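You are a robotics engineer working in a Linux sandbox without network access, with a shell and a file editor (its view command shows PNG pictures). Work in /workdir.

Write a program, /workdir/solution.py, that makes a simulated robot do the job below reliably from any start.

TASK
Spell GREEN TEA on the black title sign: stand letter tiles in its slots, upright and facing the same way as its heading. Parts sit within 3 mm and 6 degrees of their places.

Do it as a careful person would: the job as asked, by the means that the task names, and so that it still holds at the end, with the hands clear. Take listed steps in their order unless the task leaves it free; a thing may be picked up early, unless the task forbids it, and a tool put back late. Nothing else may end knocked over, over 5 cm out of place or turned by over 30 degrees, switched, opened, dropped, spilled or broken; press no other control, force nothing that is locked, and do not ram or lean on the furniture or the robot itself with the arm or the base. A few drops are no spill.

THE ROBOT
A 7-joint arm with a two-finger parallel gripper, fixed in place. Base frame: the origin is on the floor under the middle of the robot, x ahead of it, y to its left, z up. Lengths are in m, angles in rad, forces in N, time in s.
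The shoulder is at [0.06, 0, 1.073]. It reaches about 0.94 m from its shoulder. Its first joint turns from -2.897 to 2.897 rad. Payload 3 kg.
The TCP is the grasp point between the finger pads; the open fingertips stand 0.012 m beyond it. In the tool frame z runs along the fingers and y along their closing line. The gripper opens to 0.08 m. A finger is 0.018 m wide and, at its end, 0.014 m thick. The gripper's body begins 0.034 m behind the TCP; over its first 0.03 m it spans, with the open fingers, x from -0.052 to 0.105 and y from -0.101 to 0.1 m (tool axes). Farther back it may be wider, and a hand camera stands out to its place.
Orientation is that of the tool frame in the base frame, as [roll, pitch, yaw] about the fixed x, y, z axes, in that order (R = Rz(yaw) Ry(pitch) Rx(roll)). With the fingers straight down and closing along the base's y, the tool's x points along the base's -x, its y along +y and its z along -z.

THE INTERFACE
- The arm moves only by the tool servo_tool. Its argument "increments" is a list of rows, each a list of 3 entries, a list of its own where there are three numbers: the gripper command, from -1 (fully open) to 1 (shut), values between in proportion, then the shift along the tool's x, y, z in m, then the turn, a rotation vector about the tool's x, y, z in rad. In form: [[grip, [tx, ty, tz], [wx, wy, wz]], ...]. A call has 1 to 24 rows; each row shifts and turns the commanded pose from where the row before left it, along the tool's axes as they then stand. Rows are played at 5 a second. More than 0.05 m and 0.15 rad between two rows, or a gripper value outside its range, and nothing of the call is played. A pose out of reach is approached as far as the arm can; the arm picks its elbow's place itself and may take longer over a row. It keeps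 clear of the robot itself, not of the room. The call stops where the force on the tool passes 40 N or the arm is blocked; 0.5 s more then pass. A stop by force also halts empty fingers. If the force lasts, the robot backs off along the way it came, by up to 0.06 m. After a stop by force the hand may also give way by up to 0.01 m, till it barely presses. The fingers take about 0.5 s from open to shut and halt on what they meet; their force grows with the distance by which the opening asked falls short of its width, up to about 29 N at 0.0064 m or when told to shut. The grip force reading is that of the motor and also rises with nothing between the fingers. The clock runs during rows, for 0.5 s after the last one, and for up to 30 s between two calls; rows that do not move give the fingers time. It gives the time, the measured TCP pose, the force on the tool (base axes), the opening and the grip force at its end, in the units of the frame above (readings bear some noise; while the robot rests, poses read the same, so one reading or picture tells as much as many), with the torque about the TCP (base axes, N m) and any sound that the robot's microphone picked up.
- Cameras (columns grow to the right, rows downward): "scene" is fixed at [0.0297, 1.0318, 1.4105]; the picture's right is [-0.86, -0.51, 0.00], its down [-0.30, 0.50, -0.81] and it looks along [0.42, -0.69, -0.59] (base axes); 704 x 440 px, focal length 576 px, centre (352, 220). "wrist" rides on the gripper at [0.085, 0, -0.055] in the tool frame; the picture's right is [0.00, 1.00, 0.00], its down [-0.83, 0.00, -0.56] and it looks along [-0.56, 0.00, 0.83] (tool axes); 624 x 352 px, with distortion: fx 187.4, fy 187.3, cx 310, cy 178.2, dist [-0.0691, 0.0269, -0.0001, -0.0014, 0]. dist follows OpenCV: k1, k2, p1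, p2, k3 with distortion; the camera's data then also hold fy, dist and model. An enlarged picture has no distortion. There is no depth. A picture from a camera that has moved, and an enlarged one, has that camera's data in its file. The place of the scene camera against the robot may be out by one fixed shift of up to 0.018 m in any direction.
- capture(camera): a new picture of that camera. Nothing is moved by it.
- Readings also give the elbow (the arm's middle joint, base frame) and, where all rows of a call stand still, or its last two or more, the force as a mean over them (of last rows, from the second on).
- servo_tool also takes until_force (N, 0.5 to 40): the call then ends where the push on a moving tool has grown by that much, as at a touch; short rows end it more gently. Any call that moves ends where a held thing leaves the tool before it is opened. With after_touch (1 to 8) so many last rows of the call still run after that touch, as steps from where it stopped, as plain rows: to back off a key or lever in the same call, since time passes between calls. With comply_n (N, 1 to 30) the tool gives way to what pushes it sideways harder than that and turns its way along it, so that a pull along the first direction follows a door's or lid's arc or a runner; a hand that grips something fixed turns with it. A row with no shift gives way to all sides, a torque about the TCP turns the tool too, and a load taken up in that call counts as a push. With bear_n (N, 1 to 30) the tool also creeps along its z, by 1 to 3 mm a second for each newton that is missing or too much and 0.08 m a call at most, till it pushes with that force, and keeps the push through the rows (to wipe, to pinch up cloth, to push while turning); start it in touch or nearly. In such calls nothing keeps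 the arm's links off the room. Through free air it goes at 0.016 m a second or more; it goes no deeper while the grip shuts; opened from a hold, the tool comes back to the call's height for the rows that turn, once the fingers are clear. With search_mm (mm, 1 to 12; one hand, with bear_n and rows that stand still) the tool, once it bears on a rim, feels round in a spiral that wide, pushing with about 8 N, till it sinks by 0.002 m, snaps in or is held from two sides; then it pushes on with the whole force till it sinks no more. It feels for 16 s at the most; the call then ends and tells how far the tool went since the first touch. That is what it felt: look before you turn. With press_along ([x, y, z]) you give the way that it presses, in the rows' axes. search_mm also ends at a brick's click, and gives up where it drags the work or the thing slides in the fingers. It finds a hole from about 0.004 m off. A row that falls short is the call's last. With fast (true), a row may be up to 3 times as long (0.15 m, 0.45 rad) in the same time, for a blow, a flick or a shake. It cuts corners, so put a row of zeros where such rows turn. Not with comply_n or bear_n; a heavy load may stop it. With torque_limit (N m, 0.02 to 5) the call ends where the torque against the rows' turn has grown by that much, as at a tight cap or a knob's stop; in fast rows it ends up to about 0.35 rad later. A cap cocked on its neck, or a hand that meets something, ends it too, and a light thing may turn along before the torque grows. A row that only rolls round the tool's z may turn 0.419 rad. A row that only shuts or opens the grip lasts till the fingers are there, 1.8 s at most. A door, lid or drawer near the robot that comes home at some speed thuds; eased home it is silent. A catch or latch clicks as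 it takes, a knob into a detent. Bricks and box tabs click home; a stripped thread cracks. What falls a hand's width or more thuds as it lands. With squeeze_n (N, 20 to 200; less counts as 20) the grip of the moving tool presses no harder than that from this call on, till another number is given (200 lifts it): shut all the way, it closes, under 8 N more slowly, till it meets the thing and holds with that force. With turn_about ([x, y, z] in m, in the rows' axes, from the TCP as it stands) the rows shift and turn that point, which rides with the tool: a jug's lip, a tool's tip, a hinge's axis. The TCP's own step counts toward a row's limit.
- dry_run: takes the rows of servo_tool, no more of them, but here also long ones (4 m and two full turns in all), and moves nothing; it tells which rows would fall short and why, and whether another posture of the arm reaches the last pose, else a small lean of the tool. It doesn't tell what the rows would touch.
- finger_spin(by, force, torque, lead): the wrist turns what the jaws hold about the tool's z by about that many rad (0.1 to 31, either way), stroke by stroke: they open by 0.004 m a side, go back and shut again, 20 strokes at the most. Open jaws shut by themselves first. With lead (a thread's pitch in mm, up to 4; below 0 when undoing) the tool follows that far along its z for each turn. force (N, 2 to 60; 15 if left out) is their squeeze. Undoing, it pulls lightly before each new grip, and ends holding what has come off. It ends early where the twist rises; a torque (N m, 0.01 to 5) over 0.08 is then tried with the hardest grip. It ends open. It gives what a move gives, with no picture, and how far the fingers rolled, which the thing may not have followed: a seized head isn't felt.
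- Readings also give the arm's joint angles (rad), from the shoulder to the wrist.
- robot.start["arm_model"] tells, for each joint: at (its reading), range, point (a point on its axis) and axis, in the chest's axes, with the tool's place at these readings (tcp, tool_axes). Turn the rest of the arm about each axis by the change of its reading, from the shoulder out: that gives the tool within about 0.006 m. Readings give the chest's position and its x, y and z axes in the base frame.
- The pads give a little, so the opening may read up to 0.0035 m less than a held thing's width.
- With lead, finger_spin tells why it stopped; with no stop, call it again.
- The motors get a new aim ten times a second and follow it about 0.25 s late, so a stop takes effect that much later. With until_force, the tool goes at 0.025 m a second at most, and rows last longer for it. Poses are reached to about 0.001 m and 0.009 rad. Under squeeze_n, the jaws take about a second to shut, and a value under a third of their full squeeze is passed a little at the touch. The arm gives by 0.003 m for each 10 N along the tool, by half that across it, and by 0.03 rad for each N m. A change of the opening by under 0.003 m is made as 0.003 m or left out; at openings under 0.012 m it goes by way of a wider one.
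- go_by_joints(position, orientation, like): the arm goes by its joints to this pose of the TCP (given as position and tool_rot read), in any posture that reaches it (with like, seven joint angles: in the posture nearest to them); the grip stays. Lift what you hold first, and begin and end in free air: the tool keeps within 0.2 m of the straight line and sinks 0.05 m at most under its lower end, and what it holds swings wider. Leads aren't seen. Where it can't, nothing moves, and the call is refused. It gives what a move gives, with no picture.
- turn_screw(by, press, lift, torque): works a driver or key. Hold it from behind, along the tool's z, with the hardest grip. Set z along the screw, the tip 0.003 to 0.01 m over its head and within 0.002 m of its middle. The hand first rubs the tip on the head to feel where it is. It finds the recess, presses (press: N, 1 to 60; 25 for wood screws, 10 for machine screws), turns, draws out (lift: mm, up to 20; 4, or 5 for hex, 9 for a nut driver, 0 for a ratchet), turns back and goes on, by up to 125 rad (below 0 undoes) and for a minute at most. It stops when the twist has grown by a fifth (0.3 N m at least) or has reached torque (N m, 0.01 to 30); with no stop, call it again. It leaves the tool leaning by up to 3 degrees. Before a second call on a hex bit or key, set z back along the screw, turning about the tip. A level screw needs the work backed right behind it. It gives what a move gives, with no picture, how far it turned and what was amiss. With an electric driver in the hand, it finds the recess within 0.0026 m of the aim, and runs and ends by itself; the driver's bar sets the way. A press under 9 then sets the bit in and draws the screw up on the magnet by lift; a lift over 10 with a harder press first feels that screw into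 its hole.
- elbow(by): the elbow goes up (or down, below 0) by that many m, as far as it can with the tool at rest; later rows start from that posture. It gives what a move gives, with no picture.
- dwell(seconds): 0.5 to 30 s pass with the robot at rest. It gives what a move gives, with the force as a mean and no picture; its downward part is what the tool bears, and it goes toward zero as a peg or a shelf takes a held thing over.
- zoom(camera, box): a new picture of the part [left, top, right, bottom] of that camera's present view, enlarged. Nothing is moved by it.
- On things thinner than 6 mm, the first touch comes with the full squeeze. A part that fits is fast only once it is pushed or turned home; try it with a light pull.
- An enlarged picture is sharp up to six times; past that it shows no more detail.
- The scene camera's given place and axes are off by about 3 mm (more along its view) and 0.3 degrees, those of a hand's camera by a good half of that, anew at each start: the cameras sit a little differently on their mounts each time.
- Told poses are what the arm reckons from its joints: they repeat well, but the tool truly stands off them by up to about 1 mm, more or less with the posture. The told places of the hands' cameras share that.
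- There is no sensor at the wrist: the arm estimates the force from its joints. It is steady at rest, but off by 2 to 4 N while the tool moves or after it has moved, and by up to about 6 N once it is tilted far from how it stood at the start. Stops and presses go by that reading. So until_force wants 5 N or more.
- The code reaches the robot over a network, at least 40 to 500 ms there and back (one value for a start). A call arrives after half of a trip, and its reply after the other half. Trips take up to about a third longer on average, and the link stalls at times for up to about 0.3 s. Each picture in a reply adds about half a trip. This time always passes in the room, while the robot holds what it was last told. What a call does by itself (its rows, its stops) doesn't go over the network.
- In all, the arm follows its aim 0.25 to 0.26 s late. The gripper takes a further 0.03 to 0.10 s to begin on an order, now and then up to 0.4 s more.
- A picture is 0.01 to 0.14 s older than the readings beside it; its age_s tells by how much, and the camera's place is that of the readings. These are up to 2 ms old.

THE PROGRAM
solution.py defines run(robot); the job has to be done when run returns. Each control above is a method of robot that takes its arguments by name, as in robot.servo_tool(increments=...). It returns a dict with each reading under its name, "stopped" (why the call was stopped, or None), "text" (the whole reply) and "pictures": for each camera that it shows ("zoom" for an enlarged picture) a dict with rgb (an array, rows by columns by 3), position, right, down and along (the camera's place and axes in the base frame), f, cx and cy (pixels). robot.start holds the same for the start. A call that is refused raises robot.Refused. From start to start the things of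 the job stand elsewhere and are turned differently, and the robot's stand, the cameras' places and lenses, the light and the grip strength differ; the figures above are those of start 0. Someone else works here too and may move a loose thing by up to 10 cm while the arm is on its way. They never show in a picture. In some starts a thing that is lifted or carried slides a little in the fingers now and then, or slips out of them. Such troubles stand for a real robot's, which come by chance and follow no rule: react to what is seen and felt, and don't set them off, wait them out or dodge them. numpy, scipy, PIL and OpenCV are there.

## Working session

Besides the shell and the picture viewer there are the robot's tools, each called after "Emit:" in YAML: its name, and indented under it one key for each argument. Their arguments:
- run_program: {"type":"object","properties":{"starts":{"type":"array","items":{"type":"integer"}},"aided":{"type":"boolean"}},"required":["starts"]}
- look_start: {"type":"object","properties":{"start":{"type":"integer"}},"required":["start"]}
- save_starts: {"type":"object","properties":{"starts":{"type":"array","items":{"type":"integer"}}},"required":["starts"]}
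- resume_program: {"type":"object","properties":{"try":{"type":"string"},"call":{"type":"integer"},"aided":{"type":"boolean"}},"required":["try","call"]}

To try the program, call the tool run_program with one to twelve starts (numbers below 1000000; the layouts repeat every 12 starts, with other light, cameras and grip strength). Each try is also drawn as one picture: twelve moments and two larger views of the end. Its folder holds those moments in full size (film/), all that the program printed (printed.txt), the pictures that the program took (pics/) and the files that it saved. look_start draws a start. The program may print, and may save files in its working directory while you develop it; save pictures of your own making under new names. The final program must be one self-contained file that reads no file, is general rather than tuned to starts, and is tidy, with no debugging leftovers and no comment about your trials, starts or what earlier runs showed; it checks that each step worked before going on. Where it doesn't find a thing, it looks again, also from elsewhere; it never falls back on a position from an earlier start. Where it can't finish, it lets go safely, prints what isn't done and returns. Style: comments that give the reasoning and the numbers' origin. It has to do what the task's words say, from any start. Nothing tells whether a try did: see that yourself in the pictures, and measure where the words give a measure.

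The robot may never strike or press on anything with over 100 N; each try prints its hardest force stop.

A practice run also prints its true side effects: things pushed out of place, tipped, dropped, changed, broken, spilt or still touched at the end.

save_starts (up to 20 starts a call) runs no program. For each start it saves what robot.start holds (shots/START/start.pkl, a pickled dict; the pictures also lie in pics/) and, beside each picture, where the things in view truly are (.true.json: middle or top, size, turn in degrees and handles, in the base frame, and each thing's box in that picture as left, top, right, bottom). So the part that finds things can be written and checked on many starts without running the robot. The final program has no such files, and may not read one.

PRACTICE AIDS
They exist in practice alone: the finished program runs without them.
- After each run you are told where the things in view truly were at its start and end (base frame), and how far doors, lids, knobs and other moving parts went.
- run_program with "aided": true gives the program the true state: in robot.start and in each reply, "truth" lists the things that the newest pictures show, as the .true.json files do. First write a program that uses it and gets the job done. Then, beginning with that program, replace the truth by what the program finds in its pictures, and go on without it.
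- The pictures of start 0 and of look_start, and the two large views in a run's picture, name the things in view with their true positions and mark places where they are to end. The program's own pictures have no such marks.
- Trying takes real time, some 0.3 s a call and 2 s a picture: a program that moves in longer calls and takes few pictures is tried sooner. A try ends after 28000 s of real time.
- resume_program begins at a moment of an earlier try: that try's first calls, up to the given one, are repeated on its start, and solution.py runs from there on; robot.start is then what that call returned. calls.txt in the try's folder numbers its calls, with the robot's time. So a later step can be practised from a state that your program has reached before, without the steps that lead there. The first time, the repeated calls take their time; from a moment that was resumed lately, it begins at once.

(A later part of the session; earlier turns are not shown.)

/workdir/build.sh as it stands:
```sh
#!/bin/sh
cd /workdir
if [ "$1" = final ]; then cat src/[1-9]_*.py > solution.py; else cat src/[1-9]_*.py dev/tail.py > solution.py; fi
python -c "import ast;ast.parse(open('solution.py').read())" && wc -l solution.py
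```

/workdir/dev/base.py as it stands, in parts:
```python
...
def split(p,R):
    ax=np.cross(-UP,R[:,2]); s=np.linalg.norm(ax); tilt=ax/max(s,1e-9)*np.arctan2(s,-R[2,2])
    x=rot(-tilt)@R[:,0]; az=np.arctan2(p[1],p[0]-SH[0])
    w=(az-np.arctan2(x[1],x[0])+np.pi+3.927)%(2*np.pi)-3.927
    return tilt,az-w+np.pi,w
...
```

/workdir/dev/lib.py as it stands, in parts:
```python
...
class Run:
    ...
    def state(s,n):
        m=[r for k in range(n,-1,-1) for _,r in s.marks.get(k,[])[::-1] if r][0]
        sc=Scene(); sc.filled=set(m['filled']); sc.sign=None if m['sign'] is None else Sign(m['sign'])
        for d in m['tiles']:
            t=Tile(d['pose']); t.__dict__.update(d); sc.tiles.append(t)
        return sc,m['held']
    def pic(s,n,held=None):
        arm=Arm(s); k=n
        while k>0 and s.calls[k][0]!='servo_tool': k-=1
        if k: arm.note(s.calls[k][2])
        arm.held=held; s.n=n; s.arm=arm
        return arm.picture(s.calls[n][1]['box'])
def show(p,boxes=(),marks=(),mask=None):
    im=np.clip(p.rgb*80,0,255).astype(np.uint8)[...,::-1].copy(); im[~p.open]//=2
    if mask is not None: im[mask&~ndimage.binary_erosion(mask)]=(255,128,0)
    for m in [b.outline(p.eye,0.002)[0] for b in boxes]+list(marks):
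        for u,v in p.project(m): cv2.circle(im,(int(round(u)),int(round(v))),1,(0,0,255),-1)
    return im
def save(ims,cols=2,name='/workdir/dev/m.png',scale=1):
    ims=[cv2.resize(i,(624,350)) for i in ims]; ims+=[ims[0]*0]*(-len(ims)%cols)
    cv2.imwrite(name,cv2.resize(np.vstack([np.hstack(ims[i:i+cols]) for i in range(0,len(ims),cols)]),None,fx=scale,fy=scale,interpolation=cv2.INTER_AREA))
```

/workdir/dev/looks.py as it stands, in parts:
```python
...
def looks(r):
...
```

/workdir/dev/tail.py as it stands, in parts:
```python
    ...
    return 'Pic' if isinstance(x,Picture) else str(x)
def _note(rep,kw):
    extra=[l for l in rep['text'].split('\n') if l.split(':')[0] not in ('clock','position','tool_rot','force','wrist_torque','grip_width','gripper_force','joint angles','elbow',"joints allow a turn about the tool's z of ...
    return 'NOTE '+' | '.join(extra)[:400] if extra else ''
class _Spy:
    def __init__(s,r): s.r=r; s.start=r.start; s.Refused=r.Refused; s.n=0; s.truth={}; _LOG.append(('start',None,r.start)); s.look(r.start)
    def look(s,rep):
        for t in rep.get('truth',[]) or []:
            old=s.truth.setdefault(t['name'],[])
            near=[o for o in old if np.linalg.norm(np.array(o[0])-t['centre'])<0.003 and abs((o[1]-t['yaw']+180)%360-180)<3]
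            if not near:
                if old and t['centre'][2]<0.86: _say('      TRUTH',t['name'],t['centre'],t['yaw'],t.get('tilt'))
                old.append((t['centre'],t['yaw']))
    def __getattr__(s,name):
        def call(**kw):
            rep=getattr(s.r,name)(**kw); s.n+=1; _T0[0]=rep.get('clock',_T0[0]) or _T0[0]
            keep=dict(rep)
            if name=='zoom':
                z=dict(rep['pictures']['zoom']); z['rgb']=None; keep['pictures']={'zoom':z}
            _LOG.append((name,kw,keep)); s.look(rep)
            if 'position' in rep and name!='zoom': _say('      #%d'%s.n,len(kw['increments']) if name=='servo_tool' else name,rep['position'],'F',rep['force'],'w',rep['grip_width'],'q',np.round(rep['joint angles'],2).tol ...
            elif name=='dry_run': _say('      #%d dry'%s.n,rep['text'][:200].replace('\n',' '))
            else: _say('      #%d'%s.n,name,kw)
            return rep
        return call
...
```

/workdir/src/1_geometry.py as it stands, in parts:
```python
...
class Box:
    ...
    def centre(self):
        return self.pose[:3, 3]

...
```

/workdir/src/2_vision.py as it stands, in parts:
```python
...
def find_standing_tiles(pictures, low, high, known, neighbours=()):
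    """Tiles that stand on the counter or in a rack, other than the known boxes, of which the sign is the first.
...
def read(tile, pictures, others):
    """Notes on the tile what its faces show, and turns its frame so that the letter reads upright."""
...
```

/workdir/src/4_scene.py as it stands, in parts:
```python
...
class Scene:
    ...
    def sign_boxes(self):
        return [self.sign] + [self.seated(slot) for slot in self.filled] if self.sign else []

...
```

Emit:
run_program:
  starts: [0,6,4]
  aided: true

```text
start 0: the program ran to its end; ended at 709 s after 523 calls; force stops 0; side effects: none; picture: runs/009_start0/film.png
truly, at the start (base frame, m): title sign middle [0.586, 0.529, 0.818], turned -79.0 degrees; letter g tile middle [0.816, 0.279, 0.829], turned 126.0 degrees; letter r tile middle [0.353, 0.69, 0.836], turned -51.0 degrees; letter e tile middle [0.294, 0.642, 0.836], turned -51.0 degrees; letter e tile middle [0.383, 0.653, 0.836], turned -51.0 degrees; letter n tile middle [0.74, 0.194, 0.836], turned -48.0 degrees; letter t tile middle [0.264, 0.678, 0.836], turned -51.0 degrees; letter e tile middle [0.734, 0.315, 0.836], turned -48.0 degrees; letter a tile middle [0.72, 0.152, 0.829], turned 124.0 degrees; letter m tile middle [0.324, 0.605, 0.836], turned -51.0 degrees; oak letter rack middle [0.324, 0.666, 0.808], turned -51.0 degrees; letter s tile middle [0.323, 0.726, 0.836], turned -51.0 degrees
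truly, at the end (base frame, m): title sign middle [0.547, 0.494, 0.818], turned -73.0 degrees; letter g tile middle [0.816, 0.279, 0.829], turned 126.0 degrees; letter r tile middle [0.514, 0.604, 0.851], turned -74.0 degrees; letter e tile middle [0.294, 0.642, 0.836], turned -51.0 degrees; letter e tile middle [0.383, 0.653, 0.836], turned -51.0 degrees; letter n tile middle [0.74, 0.194, 0.836], turned -48.0 degrees; letter t tile middle [0.264, 0.678, 0.836], turned -51.0 degrees; letter e tile middle [0.734, 0.315, 0.836], turned -48.0 degrees; letter a tile middle [0.72, 0.152, 0.829], turned 124.0 degrees; letter m tile middle [0.324, 0.605, 0.836], turned -51.0 degrees; letter k tile middle [0.709, 0.229, 0.836], turned -48.0 degrees
Looking again: a tile is not where it was.
Looking again: no tile for the empty slots was found or can be taken.
Looking again: no tile for the empty slots was found or can be taken.
Looking again: no tile for the empty slots was found or can be taken.
Looking again: no tile for the empty slots was found or can be taken.
Looking again: no tile for the empty slots was found or can be taken.
Looking again: no tile for the empty slots was found or can be taken.
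Looking again: no tile for the empty slots was found or can be taken.
Looking again: no tile for the empty slots was found or can be taken.
Looking again: no tile for the empty slots was found or can be taken.
Looking again: no tile for the empty slots was found or can be taken.
Looking again: no tile for the empty slots was found or can be taken.
Looking again: no tile for the empty slots was found or can be taken.
Looking again: no tile for the empty slots was found or can be taken.
Looking again: no tile for the empty slots was found or can be taken.
Looking again: no tile for the empty slots was found or can be taken.
Looking again: no tile for the empty slots was found or can be taken.
Looking again: no tile for the empty slots was found or can be taken.
Looking again: no tile for the empty slots was found or can be taken.
Looking again: no tile for the empty slots was found or can be taken.
Not done: the sign met something while it slid.
Not done: no tile in slot 1 (G), slot 3 (E), slot 4 (E), slot 5 (N), slot 6 (T), slot 7 (E), slot 8 (A)
clock 709 cpu 100 calls 646

start 6: the program ran to its end; ended at 222 s after 143 calls; force stops 0; side effects: tile n1 is still touched; picture: runs/009_start6/film.png
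truly, at the start (base frame, m): title sign middle [0.509, 0.467, 0.818], turned -34.0 degrees; letter g tile middle [0.738, 0.193, 0.836], turned -21.0 degrees; letter r tile middle [0.257, 0.673, 0.836], turned -35.0 degrees; letter e tile middle [0.214, 0.61, 0.836], turned -35.0 degrees; letter e tile middle [0.296, 0.646, 0.836], turned -35.0 degrees; letter n tile middle [0.711, 0.122, 0.836], turned -21.0 degrees; letter t tile middle [0.134, 0.62, 0.829], turned 147.0 degrees; letter e tile middle [0.65, 0.227, 0.836], turned -21.0 degrees; letter a tile middle [0.623, 0.156, 0.836], turned -21.0 degrees; letter m tile middle [0.253, 0.583, 0.836], turned -35.0 degrees; oak letter rack middle [0.236, 0.641, 0.808], turned -35.0 degrees; letter s tile middle [0.219, 0.699, 0.836], turned -35.0 degrees; bottle cap middle [0.284, 0.798, 0.916], turned -35.0 degrees; bitters bottle middle [0.284, 0.798, 0.865], turned -35.0 degrees
truly, at the end (base frame, m): title sign middle [0.508, 0.465, 0.818], turned -34.0 degrees; letter g tile middle [0.738, 0.194, 0.836], turned -21.0 degrees; letter r tile middle [0.257, 0.673, 0.836], turned -35.0 degrees; letter e tile middle [0.214, 0.61, 0.836], turned -35.0 degrees; letter e tile middle [0.296, 0.646, 0.836], turned -35.0 degrees; letter n tile middle [0.517, 0.458, 0.851], turned -34.0 degrees; letter t tile middle [0.568, 0.425, 0.851], turned -33.0 degrees; letter e tile middle [0.603, 0.402, 0.851], turned -34.0 degrees; letter a tile middle [0.638, 0.379, 0.851], turned -34.0 degrees; rubber bar mat middle [0.688, 0.672, 0.807], turned -41.0 degrees; highball glass middle [0.757, 0.616, 0.887], turned -45.0 degrees; letter m tile middle [0.253, 0.583, 0.836], turned -35.0 degrees; letter l tile middle [0.694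, 0.21, 0.836], turned -21.0 degrees; walnut letter rack middle [0.681, 0.175, 0.808], turned -21.0 degrees; oak letter rack middle [0.236, 0.641, 0.808], turned -35.0 degrees; letter k tile middle [0.667, 0.139, 0.836], turned -21.0 degrees
Looking again: a tile is not where it was.
ile "solution.py", line 1286, in seat
    if self.lower_into(slot):
       ~~~~~~~~~~~~~~~^^^^^^
  File "solution.py", line 1500, in w
    try: r=fn(self,*a,**k)
           ~~^^^^^^^^^^^^^
  File "solution.py", line 1271, in lower_into
    arm.feel_down(TOUCH + 3)
    ~~~~~~~~~~~~~^^^^^^^^^^^
  File "solution.py", line 720, in feel_down
    self.note(self.robot.servo_tool(increments=3 * self.still(), bear_n=force, search_mm=3,
              ~~~~~~~~~~~~~~~~~~~~~^^^^^^^^^^^^^^^^^^^^^^^^^^^^^^^^^^^^^^^^^^^^^^^^^^^^^^^^
                                    press_along=down.tolist()))
                                    ^^^^^^^^^^^^^^^^^^^^^^^^^^
  File "solution.py", line 1490, in call
    if 'position' in rep and name!='zoom': _say('      #%d'%s.n,len(kw['increments']) if name=='servo_tool' else name,rep['position'],'F',rep['force'],'w',rep['grip_width'],'q',np.round(rep['joint angles'],2).tolist(),(rep['stopped'] or '')[:110],'NOTE '+rep['text'].split('chest axes')[1].split('\n',1)[1][:400].replace('\n',' | ') if not rep['stopped'] and '\n' in rep['text'].split('chest axes')[-1].strip() or 'search_mm' in kw or 'thud' in rep['text'] else '')
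                                                                                                                                                                                                                                                               ~~~~~~~~~~~~~~~~~~~~~~~~~~~~~~~~~~~~~~~~~~~~~~~~^^^
IndexError: list index out of range

clock 222 cpu 12 calls 183

start 4: the program ran to its end; ended at 1013 s after 615 calls; force stops 4, the hardest at 40 N; side effects: none; picture: runs/009_start4/film.png
truly, at the start (base frame, m): title sign middle [0.602, 0.55, 0.818], turned -74.0 degrees; letter g tile middle [0.79, 0.233, 0.836], turned -41.0 degrees; letter r tile middle [0.29, 0.705, 0.836], turned -54.0 degrees; letter e tile middle [0.229, 0.659, 0.836], turned -54.0 degrees; letter e tile middle [0.318, 0.667, 0.836], turned -54.0 degrees; letter n tile middle [0.741, 0.175, 0.836], turned -41.0 degrees; letter t tile middle [0.201, 0.697, 0.836], turned -54.0 degrees; letter e tile middle [0.719, 0.294, 0.836], turned -41.0 degrees; letter a tile middle [0.669, 0.236, 0.836], turned -41.0 degrees; letter k tile middle [0.705, 0.206, 0.836], turned -41.0 degrees; walnut letter rack middle [0.73, 0.235, 0.808], turned -41.0 degrees; letter l tile middle [0.754, 0.264, 0.836], turned -41.0 degrees
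truly, at the end (base frame, m): title sign middle [0.599, 0.549, 0.818], turned -74.0 degrees; letter g tile middle [0.555, 0.7, 0.851], turned -74.0 degrees; letter r tile middle [0.567, 0.659, 0.851], turned -74.0 degrees; letter e tile middle [0.579, 0.619, 0.851], turned -74.0 degrees; letter e tile middle [0.59, 0.578, 0.851], turned -74.0 degrees; letter n tile middle [0.602, 0.537, 0.851], turned -74.0 degrees; letter t tile middle [0.619, 0.478, 0.851], turned -74.0 degrees; letter e tile middle [0.631, 0.437, 0.851], turned -74.0 degrees; letter a tile middle [0.643, 0.397, 0.851], turned -74.0 degrees; letter m tile middle [0.256, 0.621, 0.836], turned -53.0 degrees; oak letter rack middle [0.258, 0.681, 0.808], turned -54.0 degrees
Looking again: the sign met something while it slid.
Looking again: the sign met something while it slid.
Looking again: the sign met something while it slid.
Looking again: the sign met something while it slid.
Looking again: the sign met something while it slid.
Looking again: the sign met something while it slid.
Looking again: the sign met something while it slid.
Looking again: the sign met something while it slid.
Looking again: the sign met something while it slid.
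Looking again: the sign met something while it slid.
GREEN TEA stands on the sign.
clock 1013 cpu 70 calls 779
```

```bash
cd /workdir && python - <<'E'
s=open('dev/tail.py').read()
a=s.index(",'NOTE '+rep"); b=s.index("else '')",a)+len("else '')")
s=s[:a]+",_note(rep,kw))"+s[b:]
s=s.replace("class _Spy:","""def _note(rep,kw):
    extra=[l for l in rep['text'].split('\\n') if l.split(':')[0] not in ('clock','position','tool_rot','force','wrist_torque','grip_width','gripper_force','joint angles','elbow',"joints allow a turn about the tool's z of",'chest position','chest axes') and not l.startswith('stopped')]
    return 'NOTE '+' | '.join(extra)[:400] if extra else ''
class _Spy:""")
open('dev/tail.py','w').write(s)
E
./build.sh; grep -v '#.*zoom' runs/009_start4/trace.txt | awk '/> slide_sign/{c++} c>=1' | cut -c1-250 | head -48
```

```text
1527 solution.py
  25.1 > slide_sign [689] [0 1 2]
  25.1 > measure_sign (0.6013 0.5507 0.9503 yaw -73.7 tilt 0.0) 0.0000
  32.7       #20 13 [0.5159, 0.5261, 0.9502] F [-0.3, 1.0, 0.9] w 0.08 q [0.5, 0.62, 0.44, 1.56, -0.29, 1.03, -0.83]  
  34.2       #21 elbow [0.516, 0.5262, 0.9505] F [-1.4, 1.4, 2.1] w 0.08 q [0.7, 0.58, 0.19, 1.57, -0.13, 1.0, -0.92]  
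  36.5       #23 5 [0.5593, 0.5379, 0.9507] F [-0.7, 0.6, 1.0] w 0.08 q [0.69, 0.71, 0.18, 1.35, -0.13, 1.1, -0.96]  
  36.5    fit Sign 0.96
  36.5 < measure_sign  (0.5998 0.5500 0.8170 yaw -73.7 tilt 0.0)
  36.5       #25 dry every row is in reach
  38.4       #26 1 [0.5592, 0.5378, 0.9506] F [-0.6, 0.6, 1.1] w 0.08 q [0.69, 0.71, 0.18, 1.35, -0.13, 1.09, -0.96]  
  40.4       #27 6 [0.6013, 0.5499, 0.8709] F [-1.4, 0.5, 1.7] w 0.08 q [0.69, 0.96, 0.17, 1.1, -0.16, 1.08, -0.99]  
  43.0       #28 9 [0.6009, 0.5502, 0.8365] F [-0.3, 1.0, 2.0] w 0.08 q [0.69, 1.02, 0.16, 1.1, -0.16, 1.03, -0.99]  
  44.8       #29 1 [0.6009, 0.55, 0.8363] F [-2.5, -0.2, 2.5] w 0.0619 q [0.69, 1.02, 0.16, 1.1, -0.16, 1.04, -0.99]  
  48.2       TRUTH title sign [0.563, 0.514, 0.818] -74.0 0
  48.2       #30 18 [0.5639, 0.5131, 0.8361] F [-4.7, -2.5, 3.6] w 0.0619 q [0.66, 0.82, 0.17, 1.47, -0.17, 0.86, -0.96] stopped in row 13: the force on the tool changed by as much as was asked; the commanded pose now lies on the r 
  49.4       #31 1 [0.5643, 0.5133, 0.8355] F [-2.0, -1.3, 1.8] w 0.076 q [0.66, 0.82, 0.18, 1.46, -0.17, 0.87, -0.97]  
  51.0       #32 4 [0.5644, 0.5135, 0.8717] F [-1.6, 2.0, 1.6] w 0.076 q [0.65, 0.76, 0.18, 1.47, -0.16, 0.92, -0.97]  
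  51.0 ! slide_sign the sign met something while it slid
  51.0 > survey
  55.6       #33 19 [0.0777, 0.6656, 1.122] F [-0.9, 1.6, 0.4] w 0.076 q [1.13, 0.31, 0.48, 1.58, -0.15, 1.19, 0.09]  
  56.8       #34 elbow [0.0777, 0.6656, 1.122] F [-1.0, 1.6, 0.4] w 0.076 q [1.13, 0.31, 0.48, 1.58, -0.15, 1.19, 0.09]  
  59.5       #36 7 [0.2315, 0.6448, 1.1198] F [-1.8, 1.6, 1.7] w 0.076 q [0.98, 0.3, 0.38, 1.6, -0.12, 1.16, 0.06]  
  62.2       #38 7 [0.3782, 0.5873, 1.1195] F [-2.0, 1.3, 0.8] w 0.076 q [0.88, 0.29, 0.22, 1.59, -0.07, 1.16, 0.03]  
  64.9       #40 7 [0.5066, 0.4967, 1.118] F [-0.7, 1.3, 1.8] w 0.076 q [0.73, 0.29, 0.12, 1.59, -0.03, 1.16, 0.01]  
  67.7       #42 7 [0.6083, 0.3779, 1.12] F [-1.8, 0.8, 1.5] w 0.076 q [0.58, 0.28, 0.02, 1.59, -0.01, 1.17, 0.01]  
  70.4       #44 7 [0.6814, 0.2386, 1.1206] F [-0.4, 0.3, 1.5] w 0.076 q [0.43, 0.28, -0.08, 1.59, 0.02, 1.17, -0.01]  
  73.1       #46 7 [0.7201, 0.0865, 1.1212] F [-1.9, 0.1, 1.4] w 0.076 q [0.28, 0.28, -0.18, 1.6, 0.05, 1.16, -0.03]  
  75.8       #48 7 [0.7217, -0.0706, 1.1215] F [-0.6, 2.3, 1.2] w 0.076 q [0.13, 0.29, -0.27, 1.59, 0.09, 1.17, -0.05]  
  78.5       #50 7 [0.6887, -0.2237, 1.1207] F [-1.7, 1.5, 1.9] w 0.076 q [0.03, 0.31, -0.43, 1.59, 0.14, 1.17, -0.08]  
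  79.6       #51 elbow [0.6888, -0.2235, 1.1207] F [-1.8, 1.5, 2.0] w 0.076 q [0.03, 0.31, -0.43, 1.59, 0.14, 1.17, -0.08]  
  79.6 > locate_sign [9] [-0.3747 -0.6438] [1.0815 1.025 ]
  79.6 < locate_sign  (0.5631 0.5148 0.8167 yaw -74.1 tilt 0.0)set()
  79.6 > take_stock [9] [-0.3747 -0.6438] [1.0815 1.025 ]
  79.6 < take_stock  
           Tile[N (0.7411 0.1757 0.8356 yaw -40.5 tilt 0.0) rim 0.816]
           Tile[R (0.2887 0.7055 0.8358 yaw -53.4 tilt 0.0) rim 0.816]
           Tile[E (0.3168 0.6677 0.8357 yaw -53.8 tilt 0.0) rim 0.816]
           Tile[T (0.1995 0.6981 0.8358 yaw -53.2 tilt 0.0) rim 0.816]
           Tile[E (0.2276 0.6604 0.8350 yaw -53.5 tilt 0.0) rim 0.816]
           Tile[G (0.7905 0.2335 0.8350 yaw -40.0 tilt 0.0) rim 0.816]
           Tile[F (0.7190 0.2948 0.8355 yaw -40.7 tilt 0.0) rim 0.816]
           Tile[M (0.2557 0.6224 0.8358 yaw -53.7 tilt 0.0) rim 0.816]
           Tile[K (0.7052 0.2062 0.8361 yaw -40.4 tilt 0.0) rim 0.816]
           Tile[A (0.6694 0.2368 0.8358 yaw -40.3 tilt 0.0) rim 0.816]
           Tile[S (0.2606 0.7434 0.8353 yaw -53.6 tilt 0.0) rim 0.816]
           Tile[L (0.7548 0.2644 0.8348 yaw -39.9 tilt 0.0) rim 0.816]
  79.6 > slide_sign [763] [0 1 2]
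  79.6 > measure_sign (0.5631 0.5148 0.9507 yaw -74.1 tilt 0.0) 0.0000
  89.8       #53 23 [0.5201, 0.5026, 0.9481] F [-1.6, 1.5, 1.8] w 0.076 q [0.66, 0.53, 0.19, 1.65, -0.12, 0.97, -0.95]  
```

```bash
cd /workdir && grep -v '#' runs/009_start0/trace.txt | cut -c1-200 | head -90
```

```text
   0.0       TRUTH letter e tile [0.383, 0.653, 0.836] -51.0 0
   0.0       TRUTH letter e tile [0.734, 0.315, 0.836] -48.0 0
   0.0 > survey
  21.2 > locate_sign [8] [-0.3231 -0.5549] [1.0305 0.9651]
  21.2 < locate_sign  (0.5870 0.5307 0.8151 yaw -78.6 tilt 0.0)set()
  21.2 > take_stock [8] [-0.3231 -0.5549] [1.0305 0.9651]
  21.2 < take_stock  
           Tile[L (0.7657 0.2806 0.8366 yaw -48.9 tilt 0.0) rim 0.816]
           Tile[R (0.3526 0.6909 0.8352 yaw -50.6 tilt 0.0) rim 0.816]
           Tile[E (0.3826 0.6545 0.8347 yaw -51.0 tilt 0.0) rim 0.816]
           Tile[{1} (0.7214 0.1534 0.8286 yaw 124.4 tilt 0.0) rim 0.800]
           Tile[T (0.2638 0.6792 0.8352 yaw -51.2 tilt 0.0) rim 0.816]
           Tile[M (0.3238 0.6064 0.8343 yaw -51.3 tilt 0.0) rim 0.816]
           Tile[N (0.7415 0.1953 0.8340 yaw -49.5 tilt 0.0) rim 0.816]
           Tile[{1} (0.8163 0.2807 0.8289 yaw 125.8 tilt 0.0) rim 0.800]
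           Tile[E (0.2937 0.6426 0.8351 yaw -50.6 tilt 0.0) rim 0.816]
           Tile[L (0.7349 0.3162 0.8352 yaw -46.7 tilt 0.0) rim 0.816]
           Tile[S (0.3229 0.7278 0.8344 yaw -51.6 tilt 0.0) rim 0.816]
           Tile[K (0.7094 0.2302 0.8360 yaw -47.9 tilt 0.0) rim 0.816]
  21.2 > slide_sign [310] [0 1]
  21.2 > measure_sign (0.5870 0.5307 0.9491 yaw -78.6 tilt 0.0) 0.0000
  32.6    fit Sign 1.00
  32.6 < measure_sign  (0.5857 0.5281 0.8169 yaw -78.6 tilt 0.1)
  42.6       TRUTH title sign [0.546, 0.493, 0.818] -73.0 0
  45.0 < slide_sign True 
  45.0 > work_on 0
  45.0 > inspect Tile[{1} (0.7214 0.1534 0.8286 yaw 124.4 tilt 0.0) rim 0.800]
  57.6 < inspect Tile[A (0.7227 0.1523 0.8282 yaw 124.0 tilt 0.0) rim 0.816] 
  57.6 < work_on True 
  57.6 > work_on 0
  57.6 > inspect Tile[{1} (0.8163 0.2807 0.8289 yaw 125.8 tilt 0.0) rim 0.800]
  66.8 < inspect Tile[{1} (0.8154 0.2785 0.8282 yaw 126.2 tilt 0.0) rim 0.816] 
  66.8 < work_on True 
  66.8 > work_on 0
  66.8 > inspect Tile[{1} (0.8154 0.2785 0.8282 yaw 126.2 tilt 0.0) rim 0.816]
  70.6 < inspect Tile[{1} (0.8155 0.2784 0.8282 yaw 126.1 tilt 0.0) rim 0.816] 
  70.6 < work_on True 
  70.6 > work_on 0
  70.6 > inspect Tile[M (0.3238 0.6064 0.8343 yaw -51.3 tilt 0.0) rim 0.816]
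  77.4 ! inspect a tile is not where it was
  77.4 ! work_on a tile is not where it was
  77.4 > survey
 102.3 > locate_sign [10] [-0.4024 -0.6464] [1.0808 1.0194]
 102.3 < locate_sign  (0.5463 0.4945 0.8155 yaw -72.7 tilt 0.0)set()
 102.3 > take_stock [10] [-0.4024 -0.6464] [1.0808 1.0194]
 102.3 < take_stock  
           Tile[E (0.2936 0.6425 0.8343 yaw -51.3 tilt 0.0) rim 0.816]
           Tile[T (0.2637 0.6790 0.8347 yaw -51.4 tilt 0.0) rim 0.816]
           Tile[R (0.3526 0.6908 0.8341 yaw -51.0 tilt 0.0) rim 0.816]
           Tile[{1} (0.8169 0.2809 0.8283 yaw 126.1 tilt 0.0) rim 0.800]
           Tile[E (0.3824 0.6545 0.8347 yaw -50.1 tilt 0.0) rim 0.816]
           Tile[A (0.7217 0.1535 0.8273 yaw 124.2 tilt 0.0) rim 0.800]
           Tile[L (0.7665 0.2810 0.8354 yaw -50.3 tilt 0.0) rim 0.816]
           Tile[N (0.7414 0.1951 0.8361 yaw -48.7 tilt 0.0) rim 0.816]
           Tile[M (0.3237 0.6061 0.8339 yaw -50.2 tilt 0.0) rim 0.816]
           Tile[E (0.7350 0.3162 0.8354 yaw -47.7 tilt 0.0) rim 0.816]
           Tile[S (0.3226 0.7272 0.8343 yaw -51.4 tilt 0.0) rim 0.816]
           Tile[K (0.7096 0.2301 0.8364 yaw -47.8 tilt 0.0) rim 0.816]
 102.3 > work_on 0
 102.3 > inspect Tile[E (0.2936 0.6425 0.8343 yaw -51.3 tilt 0.0) rim 0.816]
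 118.2 < inspect Tile[E (0.2938 0.6408 0.8352 yaw -50.4 tilt 0.0) rim 0.816] 
 118.2 < work_on True 
 118.2 > work_on 0
 118.2 > inspect Tile[K (0.7096 0.2301 0.8364 yaw -47.8 tilt 0.0) rim 0.816]
 125.2 < inspect Tile[K (0.7083 0.2277 0.8351 yaw -48.0 tilt 0.0) rim 0.816] 
 125.2 < work_on True 
 125.2 > work_on 0
 125.2 > inspect Tile[N (0.7414 0.1951 0.8361 yaw -48.7 tilt 0.0) rim 0.816]
 129.7 < inspect Tile[N (0.7397 0.1925 0.8354 yaw -47.8 tilt 0.0) rim 0.816] 
 129.7 < work_on True 
 129.7 > work_on 0
 129.7 > inspect Tile[T (0.2637 0.6790 0.8347 yaw -51.4 tilt 0.0) rim 0.816]
 136.9 < inspect Tile[T (0.2639 0.6771 0.8349 yaw -50.1 tilt 0.0) rim 0.816] 
 136.9 < work_on True 
 136.9 > work_on 0
 136.9 > inspect Tile[E (0.3824 0.6545 0.8347 yaw -50.1 tilt 0.0) rim 0.816]
 141.5 < inspect Tile[E (0.3821 0.6525 0.8350 yaw -50.1 tilt 0.0) rim 0.816] 
 141.5 < work_on True 
 141.5 > work_on 0
 141.5 > inspect Tile[E (0.7350 0.3162 0.8354 yaw -47.7 tilt 0.0) rim 0.816]
 148.0 < inspect Tile[E (0.7336 0.3133 0.8352 yaw -48.0 tilt 0.0) rim 0.816] 
 148.0 < work_on True 
 148.0 > work_on 0
 148.0 > inspect Tile[R (0.3526 0.6908 0.8341 yaw -51.0 tilt 0.0) rim 0.816]
 154.6 < inspect Tile[R (0.3525 0.6891 0.8347 yaw -50.8 tilt 0.0) rim 0.816] 
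 154.6 < work_on True 
 154.6 > work_on 0
 154.6 > inspect Tile[L (0.7665 0.2810 0.8354 yaw -50.3 tilt 0.0) rim 0.816]
 161.4 < inspect Tile[L (0.7652 0.2784 0.8353 yaw -48.6 tilt 0.0) rim 0.816] 
 161.4 < work_on True 
```

```bash
cd /workdir && grep -v '#.*zoom' runs/009_start4/trace.txt | grep -E 'stopped|> slide|< slide|TRUTH title|measure_sign  |NOTE|lower_into|^ *[0-9.]+ !' | cut -c1-260 | sed 's/q \[[^]]*\]//' | head -90
```

```text
  25.1 > slide_sign [689] [0 1 2]
  36.5 < measure_sign  (0.5998 0.5500 0.8170 yaw -73.7 tilt 0.0)
  48.2       TRUTH title sign [0.563, 0.514, 0.818] -74.0 0
  48.2       #30 18 [0.5639, 0.5131, 0.8361] F [-4.7, -2.5, 3.6] w 0.0619  stopped in row 13: the force on the tool changed by as much as was asked; the commanded pose now lies on the r 
  51.0 ! slide_sign the sign met something while it slid
  79.6 > slide_sign [763] [0 1 2]
  92.3 < measure_sign  (0.5619 0.5143 0.8167 yaw -74.1 tilt 0.0)
 103.1       TRUTH title sign [0.543, 0.495, 0.818] -74.0 0
 106.0 < slide_sign True 
 128.8 < measure_sign  (0.5409 0.4948 0.8177 yaw -74.2 tilt 0.1)
 128.8 > lower_into 0
 137.9 < lower_into True 
 164.1 < measure_sign  (0.5411 0.4946 0.8176 yaw -74.0 tilt 0.1)
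 164.1 > lower_into 1
 173.3 < lower_into True 
 200.5 < measure_sign  (0.5407 0.4945 0.8172 yaw -73.9 tilt 0.1)
 200.5 > lower_into 2
 209.7 < lower_into True 
 214.8 > slide_back
 224.2 > slide_sign [9] []
 231.2 < measure_sign  (0.5407 0.4945 0.8175 yaw -73.9 tilt 0.1)
 241.0       #149 18 [0.5439, 0.496, 0.8364] F [0.5, 2.7, 1.9] w 0.0619  stopped in row 3: the force on the tool passed its limit at 40 N (the readings are from after the stop); the c 
 242.3       #150 1 [0.5439, 0.4959, 0.8364] F [-1.0, 1.1, 1.4] w 0.0758   NOTE stops so far: 1, the hardest at 40 N
 243.9       #151 4 [0.5431, 0.4956, 0.8716] F [-1.6, 1.9, 2.0] w 0.0758   NOTE stops so far: 1, the hardest at 40 N
 243.9 ! slide_sign the sign met something while it slid
 243.9 ! slide_back the sign met something while it slid
 248.8       #152 20 [-0.0103, 0.5531, 1.1207] F [-1.8, -0.2, 1.3] w 0.0758   NOTE stops so far: 1, the hardest at 40 N
 249.8       #153 elbow [-0.01, 0.5531, 1.1208] F [-1.9, -0.3, 1.2] w 0.0758   NOTE stops so far: 1, the hardest at 40 N
 252.5       #155 7 [0.1427, 0.5511, 1.1206] F [-1.5, 1.8, 2.2] w 0.0758   NOTE stops so far: 1, the hardest at 40 N
 253.7       #156 elbow [0.1425, 0.5511, 1.1207] F [-1.4, 1.7, 2.1] w 0.0758   NOTE stops so far: 1, the hardest at 40 N
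 256.4       #158 7 [0.288, 0.508, 1.12] F [-0.8, 1.0, 2.2] w 0.0758   NOTE stops so far: 1, the hardest at 40 N
 257.5       #159 elbow [0.2877, 0.5081, 1.1201] F [-0.8, 1.0, 2.2] w 0.0758   NOTE stops so far: 1, the hardest at 40 N
 260.1       #161 7 [0.4167, 0.4279, 1.1198] F [0.4, 1.0, 1.0] w 0.0758   NOTE stops so far: 1, the hardest at 40 N
 262.8       #163 7 [0.5192, 0.3153, 1.1201] F [-1.5, 0.4, 2.4] w 0.0758   NOTE stops so far: 1, the hardest at 40 N
 265.5       #165 7 [0.5873, 0.1796, 1.1203] F [0.1, 0.6, 1.7] w 0.0758   NOTE stops so far: 1, the hardest at 40 N
 268.2       #167 7 [0.6159, 0.0301, 1.1209] F [-2.6, 1.4, 3.6] w 0.0758   NOTE stops so far: 1, the hardest at 40 N
 270.9       #169 7 [0.6034, -0.1211, 1.1209] F [-2.5, 1.9, 1.8] w 0.0758   NOTE stops so far: 1, the hardest at 40 N
 273.5       #171 7 [0.5507, -0.2634, 1.121] F [-0.4, 0.4, 0.1] w 0.0758   NOTE stops so far: 1, the hardest at 40 N
 273.5 > slide_back
 282.6       #173 20 [0.6486, 0.3978, 1.0698] F [-0.7, 0.2, 2.9] w 0.0758   NOTE stops so far: 1, the hardest at 40 N
 285.3       #175 7 [0.558, 0.5066, 1.0691] F [-1.5, 0.6, 2.0] w 0.0758   NOTE stops so far: 1, the hardest at 40 N
 288.0       #177 7 [0.447, 0.5953, 1.0692] F [-0.9, 1.0, 2.1] w 0.0758   NOTE stops so far: 1, the hardest at 40 N
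 288.0 > slide_sign [9] []
 293.3       #179 13 [0.4995, 0.4833, 0.9514] F [-0.5, 0.5, 0.8] w 0.0758   NOTE stops so far: 1, the hardest at 40 N
 295.8       #181 6 [0.5862, 0.5079, 0.9515] F [-0.1, 1.9, 1.7] w 0.0758   NOTE stops so far: 1, the hardest at 40 N
 295.8 < measure_sign  (0.5419 0.4958 0.8172 yaw -73.9 tilt 0.1)
 297.8       #184 1 [0.5862, 0.5078, 0.9516] F [-0.2, 1.8, 1.6] w 0.0798   NOTE stops so far: 1, the hardest at 40 N
 299.8       #185 6 [0.5416, 0.4947, 0.8711] F [-1.3, 1.2, 3.3] w 0.0798   NOTE stops so far: 1, the hardest at 40 N
 302.4       #186 9 [0.542, 0.495, 0.8354] F [-2.3, 0.0, 1.7] w 0.0798   NOTE stops so far: 1, the hardest at 40 N
 304.2       #187 1 [0.5426, 0.4947, 0.8359] F [1.5, 3.6, 1.4] w 0.0619   NOTE stops so far: 1, the hardest at 40 N
 305.6       #188 17 [0.5442, 0.4972, 0.8343] F [0.5, 0.3, 2.0] w 0.0619  stopped in row 3: the force on the tool changed by as much as was asked; the commanded pose now lies on the ro 
 306.8       #189 1 [0.5446, 0.4975, 0.8363] F [-1.2, 0.5, 1.6] w 0.076   NOTE stops so far: 1, the hardest at 40 N
 308.5       #190 4 [0.5444, 0.4974, 0.871] F [-1.1, 0.4, 1.9] w 0.076   NOTE stops so far: 1, the hardest at 40 N
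 308.5 ! slide_sign the sign met something while it slid
 308.5 ! slide_back the sign met something while it slid
 312.6       #191 16 [0.1668, 0.6075, 1.1215] F [-1.9, 0.9, 2.4] w 0.076   NOTE stops so far: 1, the hardest at 40 N
 313.7       #192 elbow [0.167, 0.6075, 1.1214] F [-1.9, 0.8, 2.2] w 0.076   NOTE stops so far: 1, the hardest at 40 N
 316.4       #194 7 [0.3015, 0.5681, 1.121] F [-1.6, 1.3, 1.6] w 0.076   NOTE stops so far: 1, the hardest at 40 N
 319.2       #196 7 [0.4229, 0.4991, 1.1212] F [-1.4, -0.6, 1.9] w 0.076   NOTE stops so far: 1, the hardest at 40 N
 321.9       #198 7 [0.5267, 0.4054, 1.1213] F [-0.6, 2.4, 1.4] w 0.076   NOTE stops so far: 1, the hardest at 40 N
 324.7       #200 7 [0.6059, 0.2908, 1.1215] F [-1.0, -0.4, 1.8] w 0.076   NOTE stops so far: 1, the hardest at 40 N
 327.4       #202 7 [0.6553, 0.16, 1.1203] F [-2.3, -0.4, 1.9] w 0.076   NOTE stops so far: 1, the hardest at 40 N
 330.1       #204 7 [0.6756, 0.0218, 1.1208] F [-2.2, 0.2, 2.4] w 0.076   NOTE stops so far: 1, the hardest at 40 N
 332.9       #206 7 [0.6646, -0.1178, 1.1205] F [-1.4, 0.4, 0.9] w 0.076   NOTE stops so far: 1, the hardest at 40 N
 332.9 > slide_back
 340.2       #208 16 [0.6483, 0.3977, 1.0704] F [-0.4, 0.6, 0.8] w 0.076   NOTE stops so far: 1, the hardest at 40 N
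 342.9       #210 7 [0.5574, 0.5068, 1.0706] F [-2.1, 2.1, 1.6] w 0.076   NOTE stops so far: 1, the hardest at 40 N
 345.6       #212 7 [0.447, 0.5963, 1.0701] F [-1.6, 0.3, 0.7] w 0.076   NOTE stops so far: 1, the hardest at 40 N
 345.6 > slide_sign [9] []
 351.0       #214 13 [0.5001, 0.4851, 0.9516] F [0.2, -0.1, 3.4] w 0.076   NOTE stops so far: 1, the hardest at 40 N
 353.5       #216 6 [0.5867, 0.5107, 0.9519] F [0.2, 1.0, 1.1] w 0.076   NOTE stops so far: 1, the hardest at 40 N
 353.5 < measure_sign  (0.5424 0.4972 0.8173 yaw -73.9 tilt 0.1)
 355.7       #219 1 [0.5866, 0.5106, 0.9519] F [0.2, 1.1, 1.2] w 0.08   NOTE stops so far: 1, the hardest at 40 N
 357.7       #220 6 [0.5427, 0.4975, 0.8709] F [-1.0, 0.6, 1.5] w 0.08   NOTE stops so far: 1, the hardest at 40 N
 360.5       #221 9 [0.5436, 0.4972, 0.8362] F [-0.3, 1.3, 0.5] w 0.08   NOTE stops so far: 1, the hardest at 40 N
 362.3       #222 1 [0.5433, 0.4969, 0.8364] F [0.8, 1.4, 0.4] w 0.0619   NOTE stops so far: 1, the hardest at 40 N
 363.5       TRUTH title sign [0.545, 0.498, 0.818] -74.0 0
 363.5       #223 17 [0.5447, 0.4984, 0.8364] F [-3.7, -0.9, 2.0] w 0.0619  stopped in row 3: the force on the tool passed its limit at 40 N (the readings are from after the stop); the c 
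 364.8       #224 1 [0.5446, 0.4984, 0.8363] F [-2.8, 0.9, 1.0] w 0.0758   NOTE stops so far: 2, the hardest at 40 N
 366.4       #225 4 [0.5444, 0.4988, 0.8714] F [-1.2, 1.8, 2.7] w 0.0758   NOTE stops so far: 2, the hardest at 40 N
 366.4 ! slide_sign the sign met something while it slid
 366.4 ! slide_back the sign met something while it slid
 371.1       #226 19 [0.0762, 0.6664, 1.1201] F [-0.8, 0.3, 3.1] w 0.0758   NOTE stops so far: 2, the hardest at 40 N
 372.2       #227 elbow [0.0762, 0.6664, 1.1202] F [-0.8, 0.4, 3.0] w 0.0758   NOTE stops so far: 2, the hardest at 40 N
 374.9       #229 7 [0.2319, 0.6447, 1.1203] F [-2.1, 1.0, 2.2] w 0.0758   NOTE stops so far: 2, the hardest at 40 N
 376.1       #230 elbow [0.2319, 0.6446, 1.1204] F [-1.9, 1.0, 2.2] w 0.0758   NOTE stops so far: 2, the hardest at 40 N
 378.8       #232 7 [0.3778, 0.5869, 1.1202] F [-1.7, 2.5, 1.2] w 0.0758   NOTE stops so far: 2, the hardest at 40 N
 381.4       #234 7 [0.5063, 0.4963, 1.1203] F [-1.8, 1.9, 1.4] w 0.0758   NOTE stops so far: 2, the hardest at 40 N
 384.2       #236 7 [0.6099, 0.3787, 1.1197] F [-0.5, 0.7, 2.0] w 0.0758   NOTE stops so far: 2, the hardest at 40 N
 386.9       #238 7 [0.6838, 0.2397, 1.1198] F [-1.1, 1.3, 0.9] w 0.0758   NOTE stops so far: 2, the hardest at 40 N
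```

View /workdir/runs/009_start4/film.png

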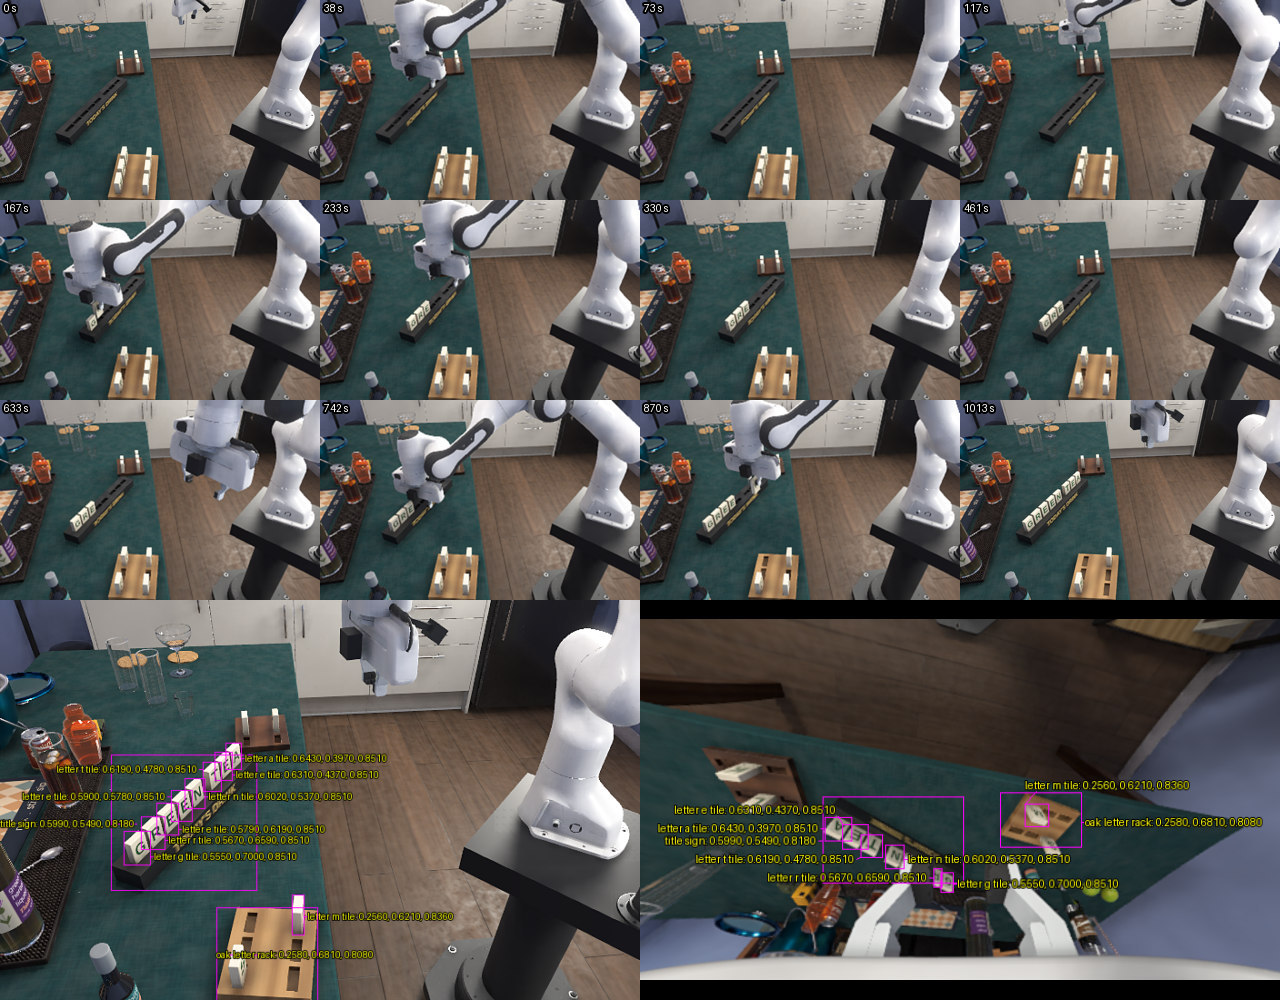

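```bash
cd /workdir && grep -A12 '70.6 > inspect Tile\[M' runs/009_start0/trace.txt | cut -c1-160; grep -B8 '! inspect' runs/009_start6/trace.txt | cut -c1-160; cat > dev/a.py <<'E'
exec(open('/workdir/dev/looks.py').read())
r=Run('009_start0')
L=looks(r); ims=[]
for t,ns in L[1:4]:
    sc,_=r.state(ns[0]); P=[r.pic(n) for n in ns]
    print(ns,sc.sign.centre*1000)
    found=find_standing_tiles(P,t.centre[:2]-0.05,t.centre[:2]+0.05,sc.sign_boxes(),sc.tiles)
    print([f.centre*1000 for f in found])
    ims+=[show(p,found,mask=p.tile) for p in P]
save(ims,2,scale=0.7)
E
python dev/a.py
```

```text
  70.6 > inspect Tile[M (0.3238 0.6064 0.8343 yaw -51.3 tilt 0.0) rim 0.816]
  75.0       #47 17 [0.3567, 0.7082, 0.9591] F [-0.9, -1.0, 0.8] w 0.0759 q [1.0, 0.87, 0.3, 1.07, -0.25, 1.24, -0.97]  
  75.0       #48 zoom {'camera': 'wrist', 'box': [370, 33, 509, 148]}
  77.4       #49 8 [0.2167, 0.5959, 0.9591] F [-2.3, -0.6, -0.2] w 0.0759 q [0.97, 0.35, 0.37, 1.93, -0.16, 0.9, -0.83]  
  77.4       #50 zoom {'camera': 'wrist', 'box': [108, 32, 249, 148]}
  77.4 ! inspect a tile is not where it was
  77.4 ! work_on a tile is not where it was
  77.4 > survey
  80.4       #51 10 [0.0444, 0.66, 1.1187] F [-1.4, 0.9, 1.3] w 0.0759 q [1.22, 0.28, 0.43, 1.62, -0.13, 1.16, 0.08]  
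  81.3       #52 elbow [0.0446, 0.66, 1.1188] F [-1.4, 0.9, 1.4] w 0.0759 q [1.22, 0.28, 0.43, 1.62, -0.13, 1.16, 0.08]  
  81.3       #53 zoom {'camera': 'wrist', 'box': [110, 0, 510, 225]}
  83.6       #54 7 [0.1871, 0.6476, 1.1184] F [-1.5, 0.2, -0.2] w 0.0759 q [1.08, 0.27, 0.34, 1.63, -0.1, 1.16, 0.06]  
  83.6       #55 zoom {'camera': 'wrist', 'box': [110, 0, 510, 225]}
  61.8 < work_on True 
  61.8 > work_on 6
  61.8 > inspect Tile[E (0.2129 0.6079 0.8357 yaw -34.3 tilt 0.0) rim 0.816]
  67.4       #46 24 [0.2424, 0.4833, 0.962] F [-0.7, -0.8, 1.4] w 0.0281 q [0.92, 0.06, 0.29, 2.31, -0.03, 0.78, 1.58]  
  68.7       #47 4 [0.2118, 0.4984, 0.9614] F [-0.4, -0.3, -0.2] w 0.0281 q [0.96, 0.07, 0.32, 2.29, -0.03, 0.78, 1.89]  
  68.7       #48 zoom {'camera': 'wrist', 'box': [370, 33, 510, 148]}
  71.1       #49 8 [0.3134, 0.6469, 0.9604] F [-0.7, -0.4, 0.4] w 0.0281 q [1.03, 0.56, 0.21, 1.57, -0.13, 1.02, 1.87]  
  71.1       #50 zoom {'camera': 'wrist', 'box': [106, 28, 249, 146]}
  71.1 ! inspect a tile is not where it was
[40, 42] [546.63 491.21 813.  ]
[array([815.39, 278.46, 828.19])]
[44, 46] [546.63 491.21 813.  ]
[array([815.51, 278.43, 828.22])]
[75, 77] [546.29 494.53 815.48]
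[array([293.75, 640.78, 835.25]), array([264.06, 677.21, 835.29])]
```

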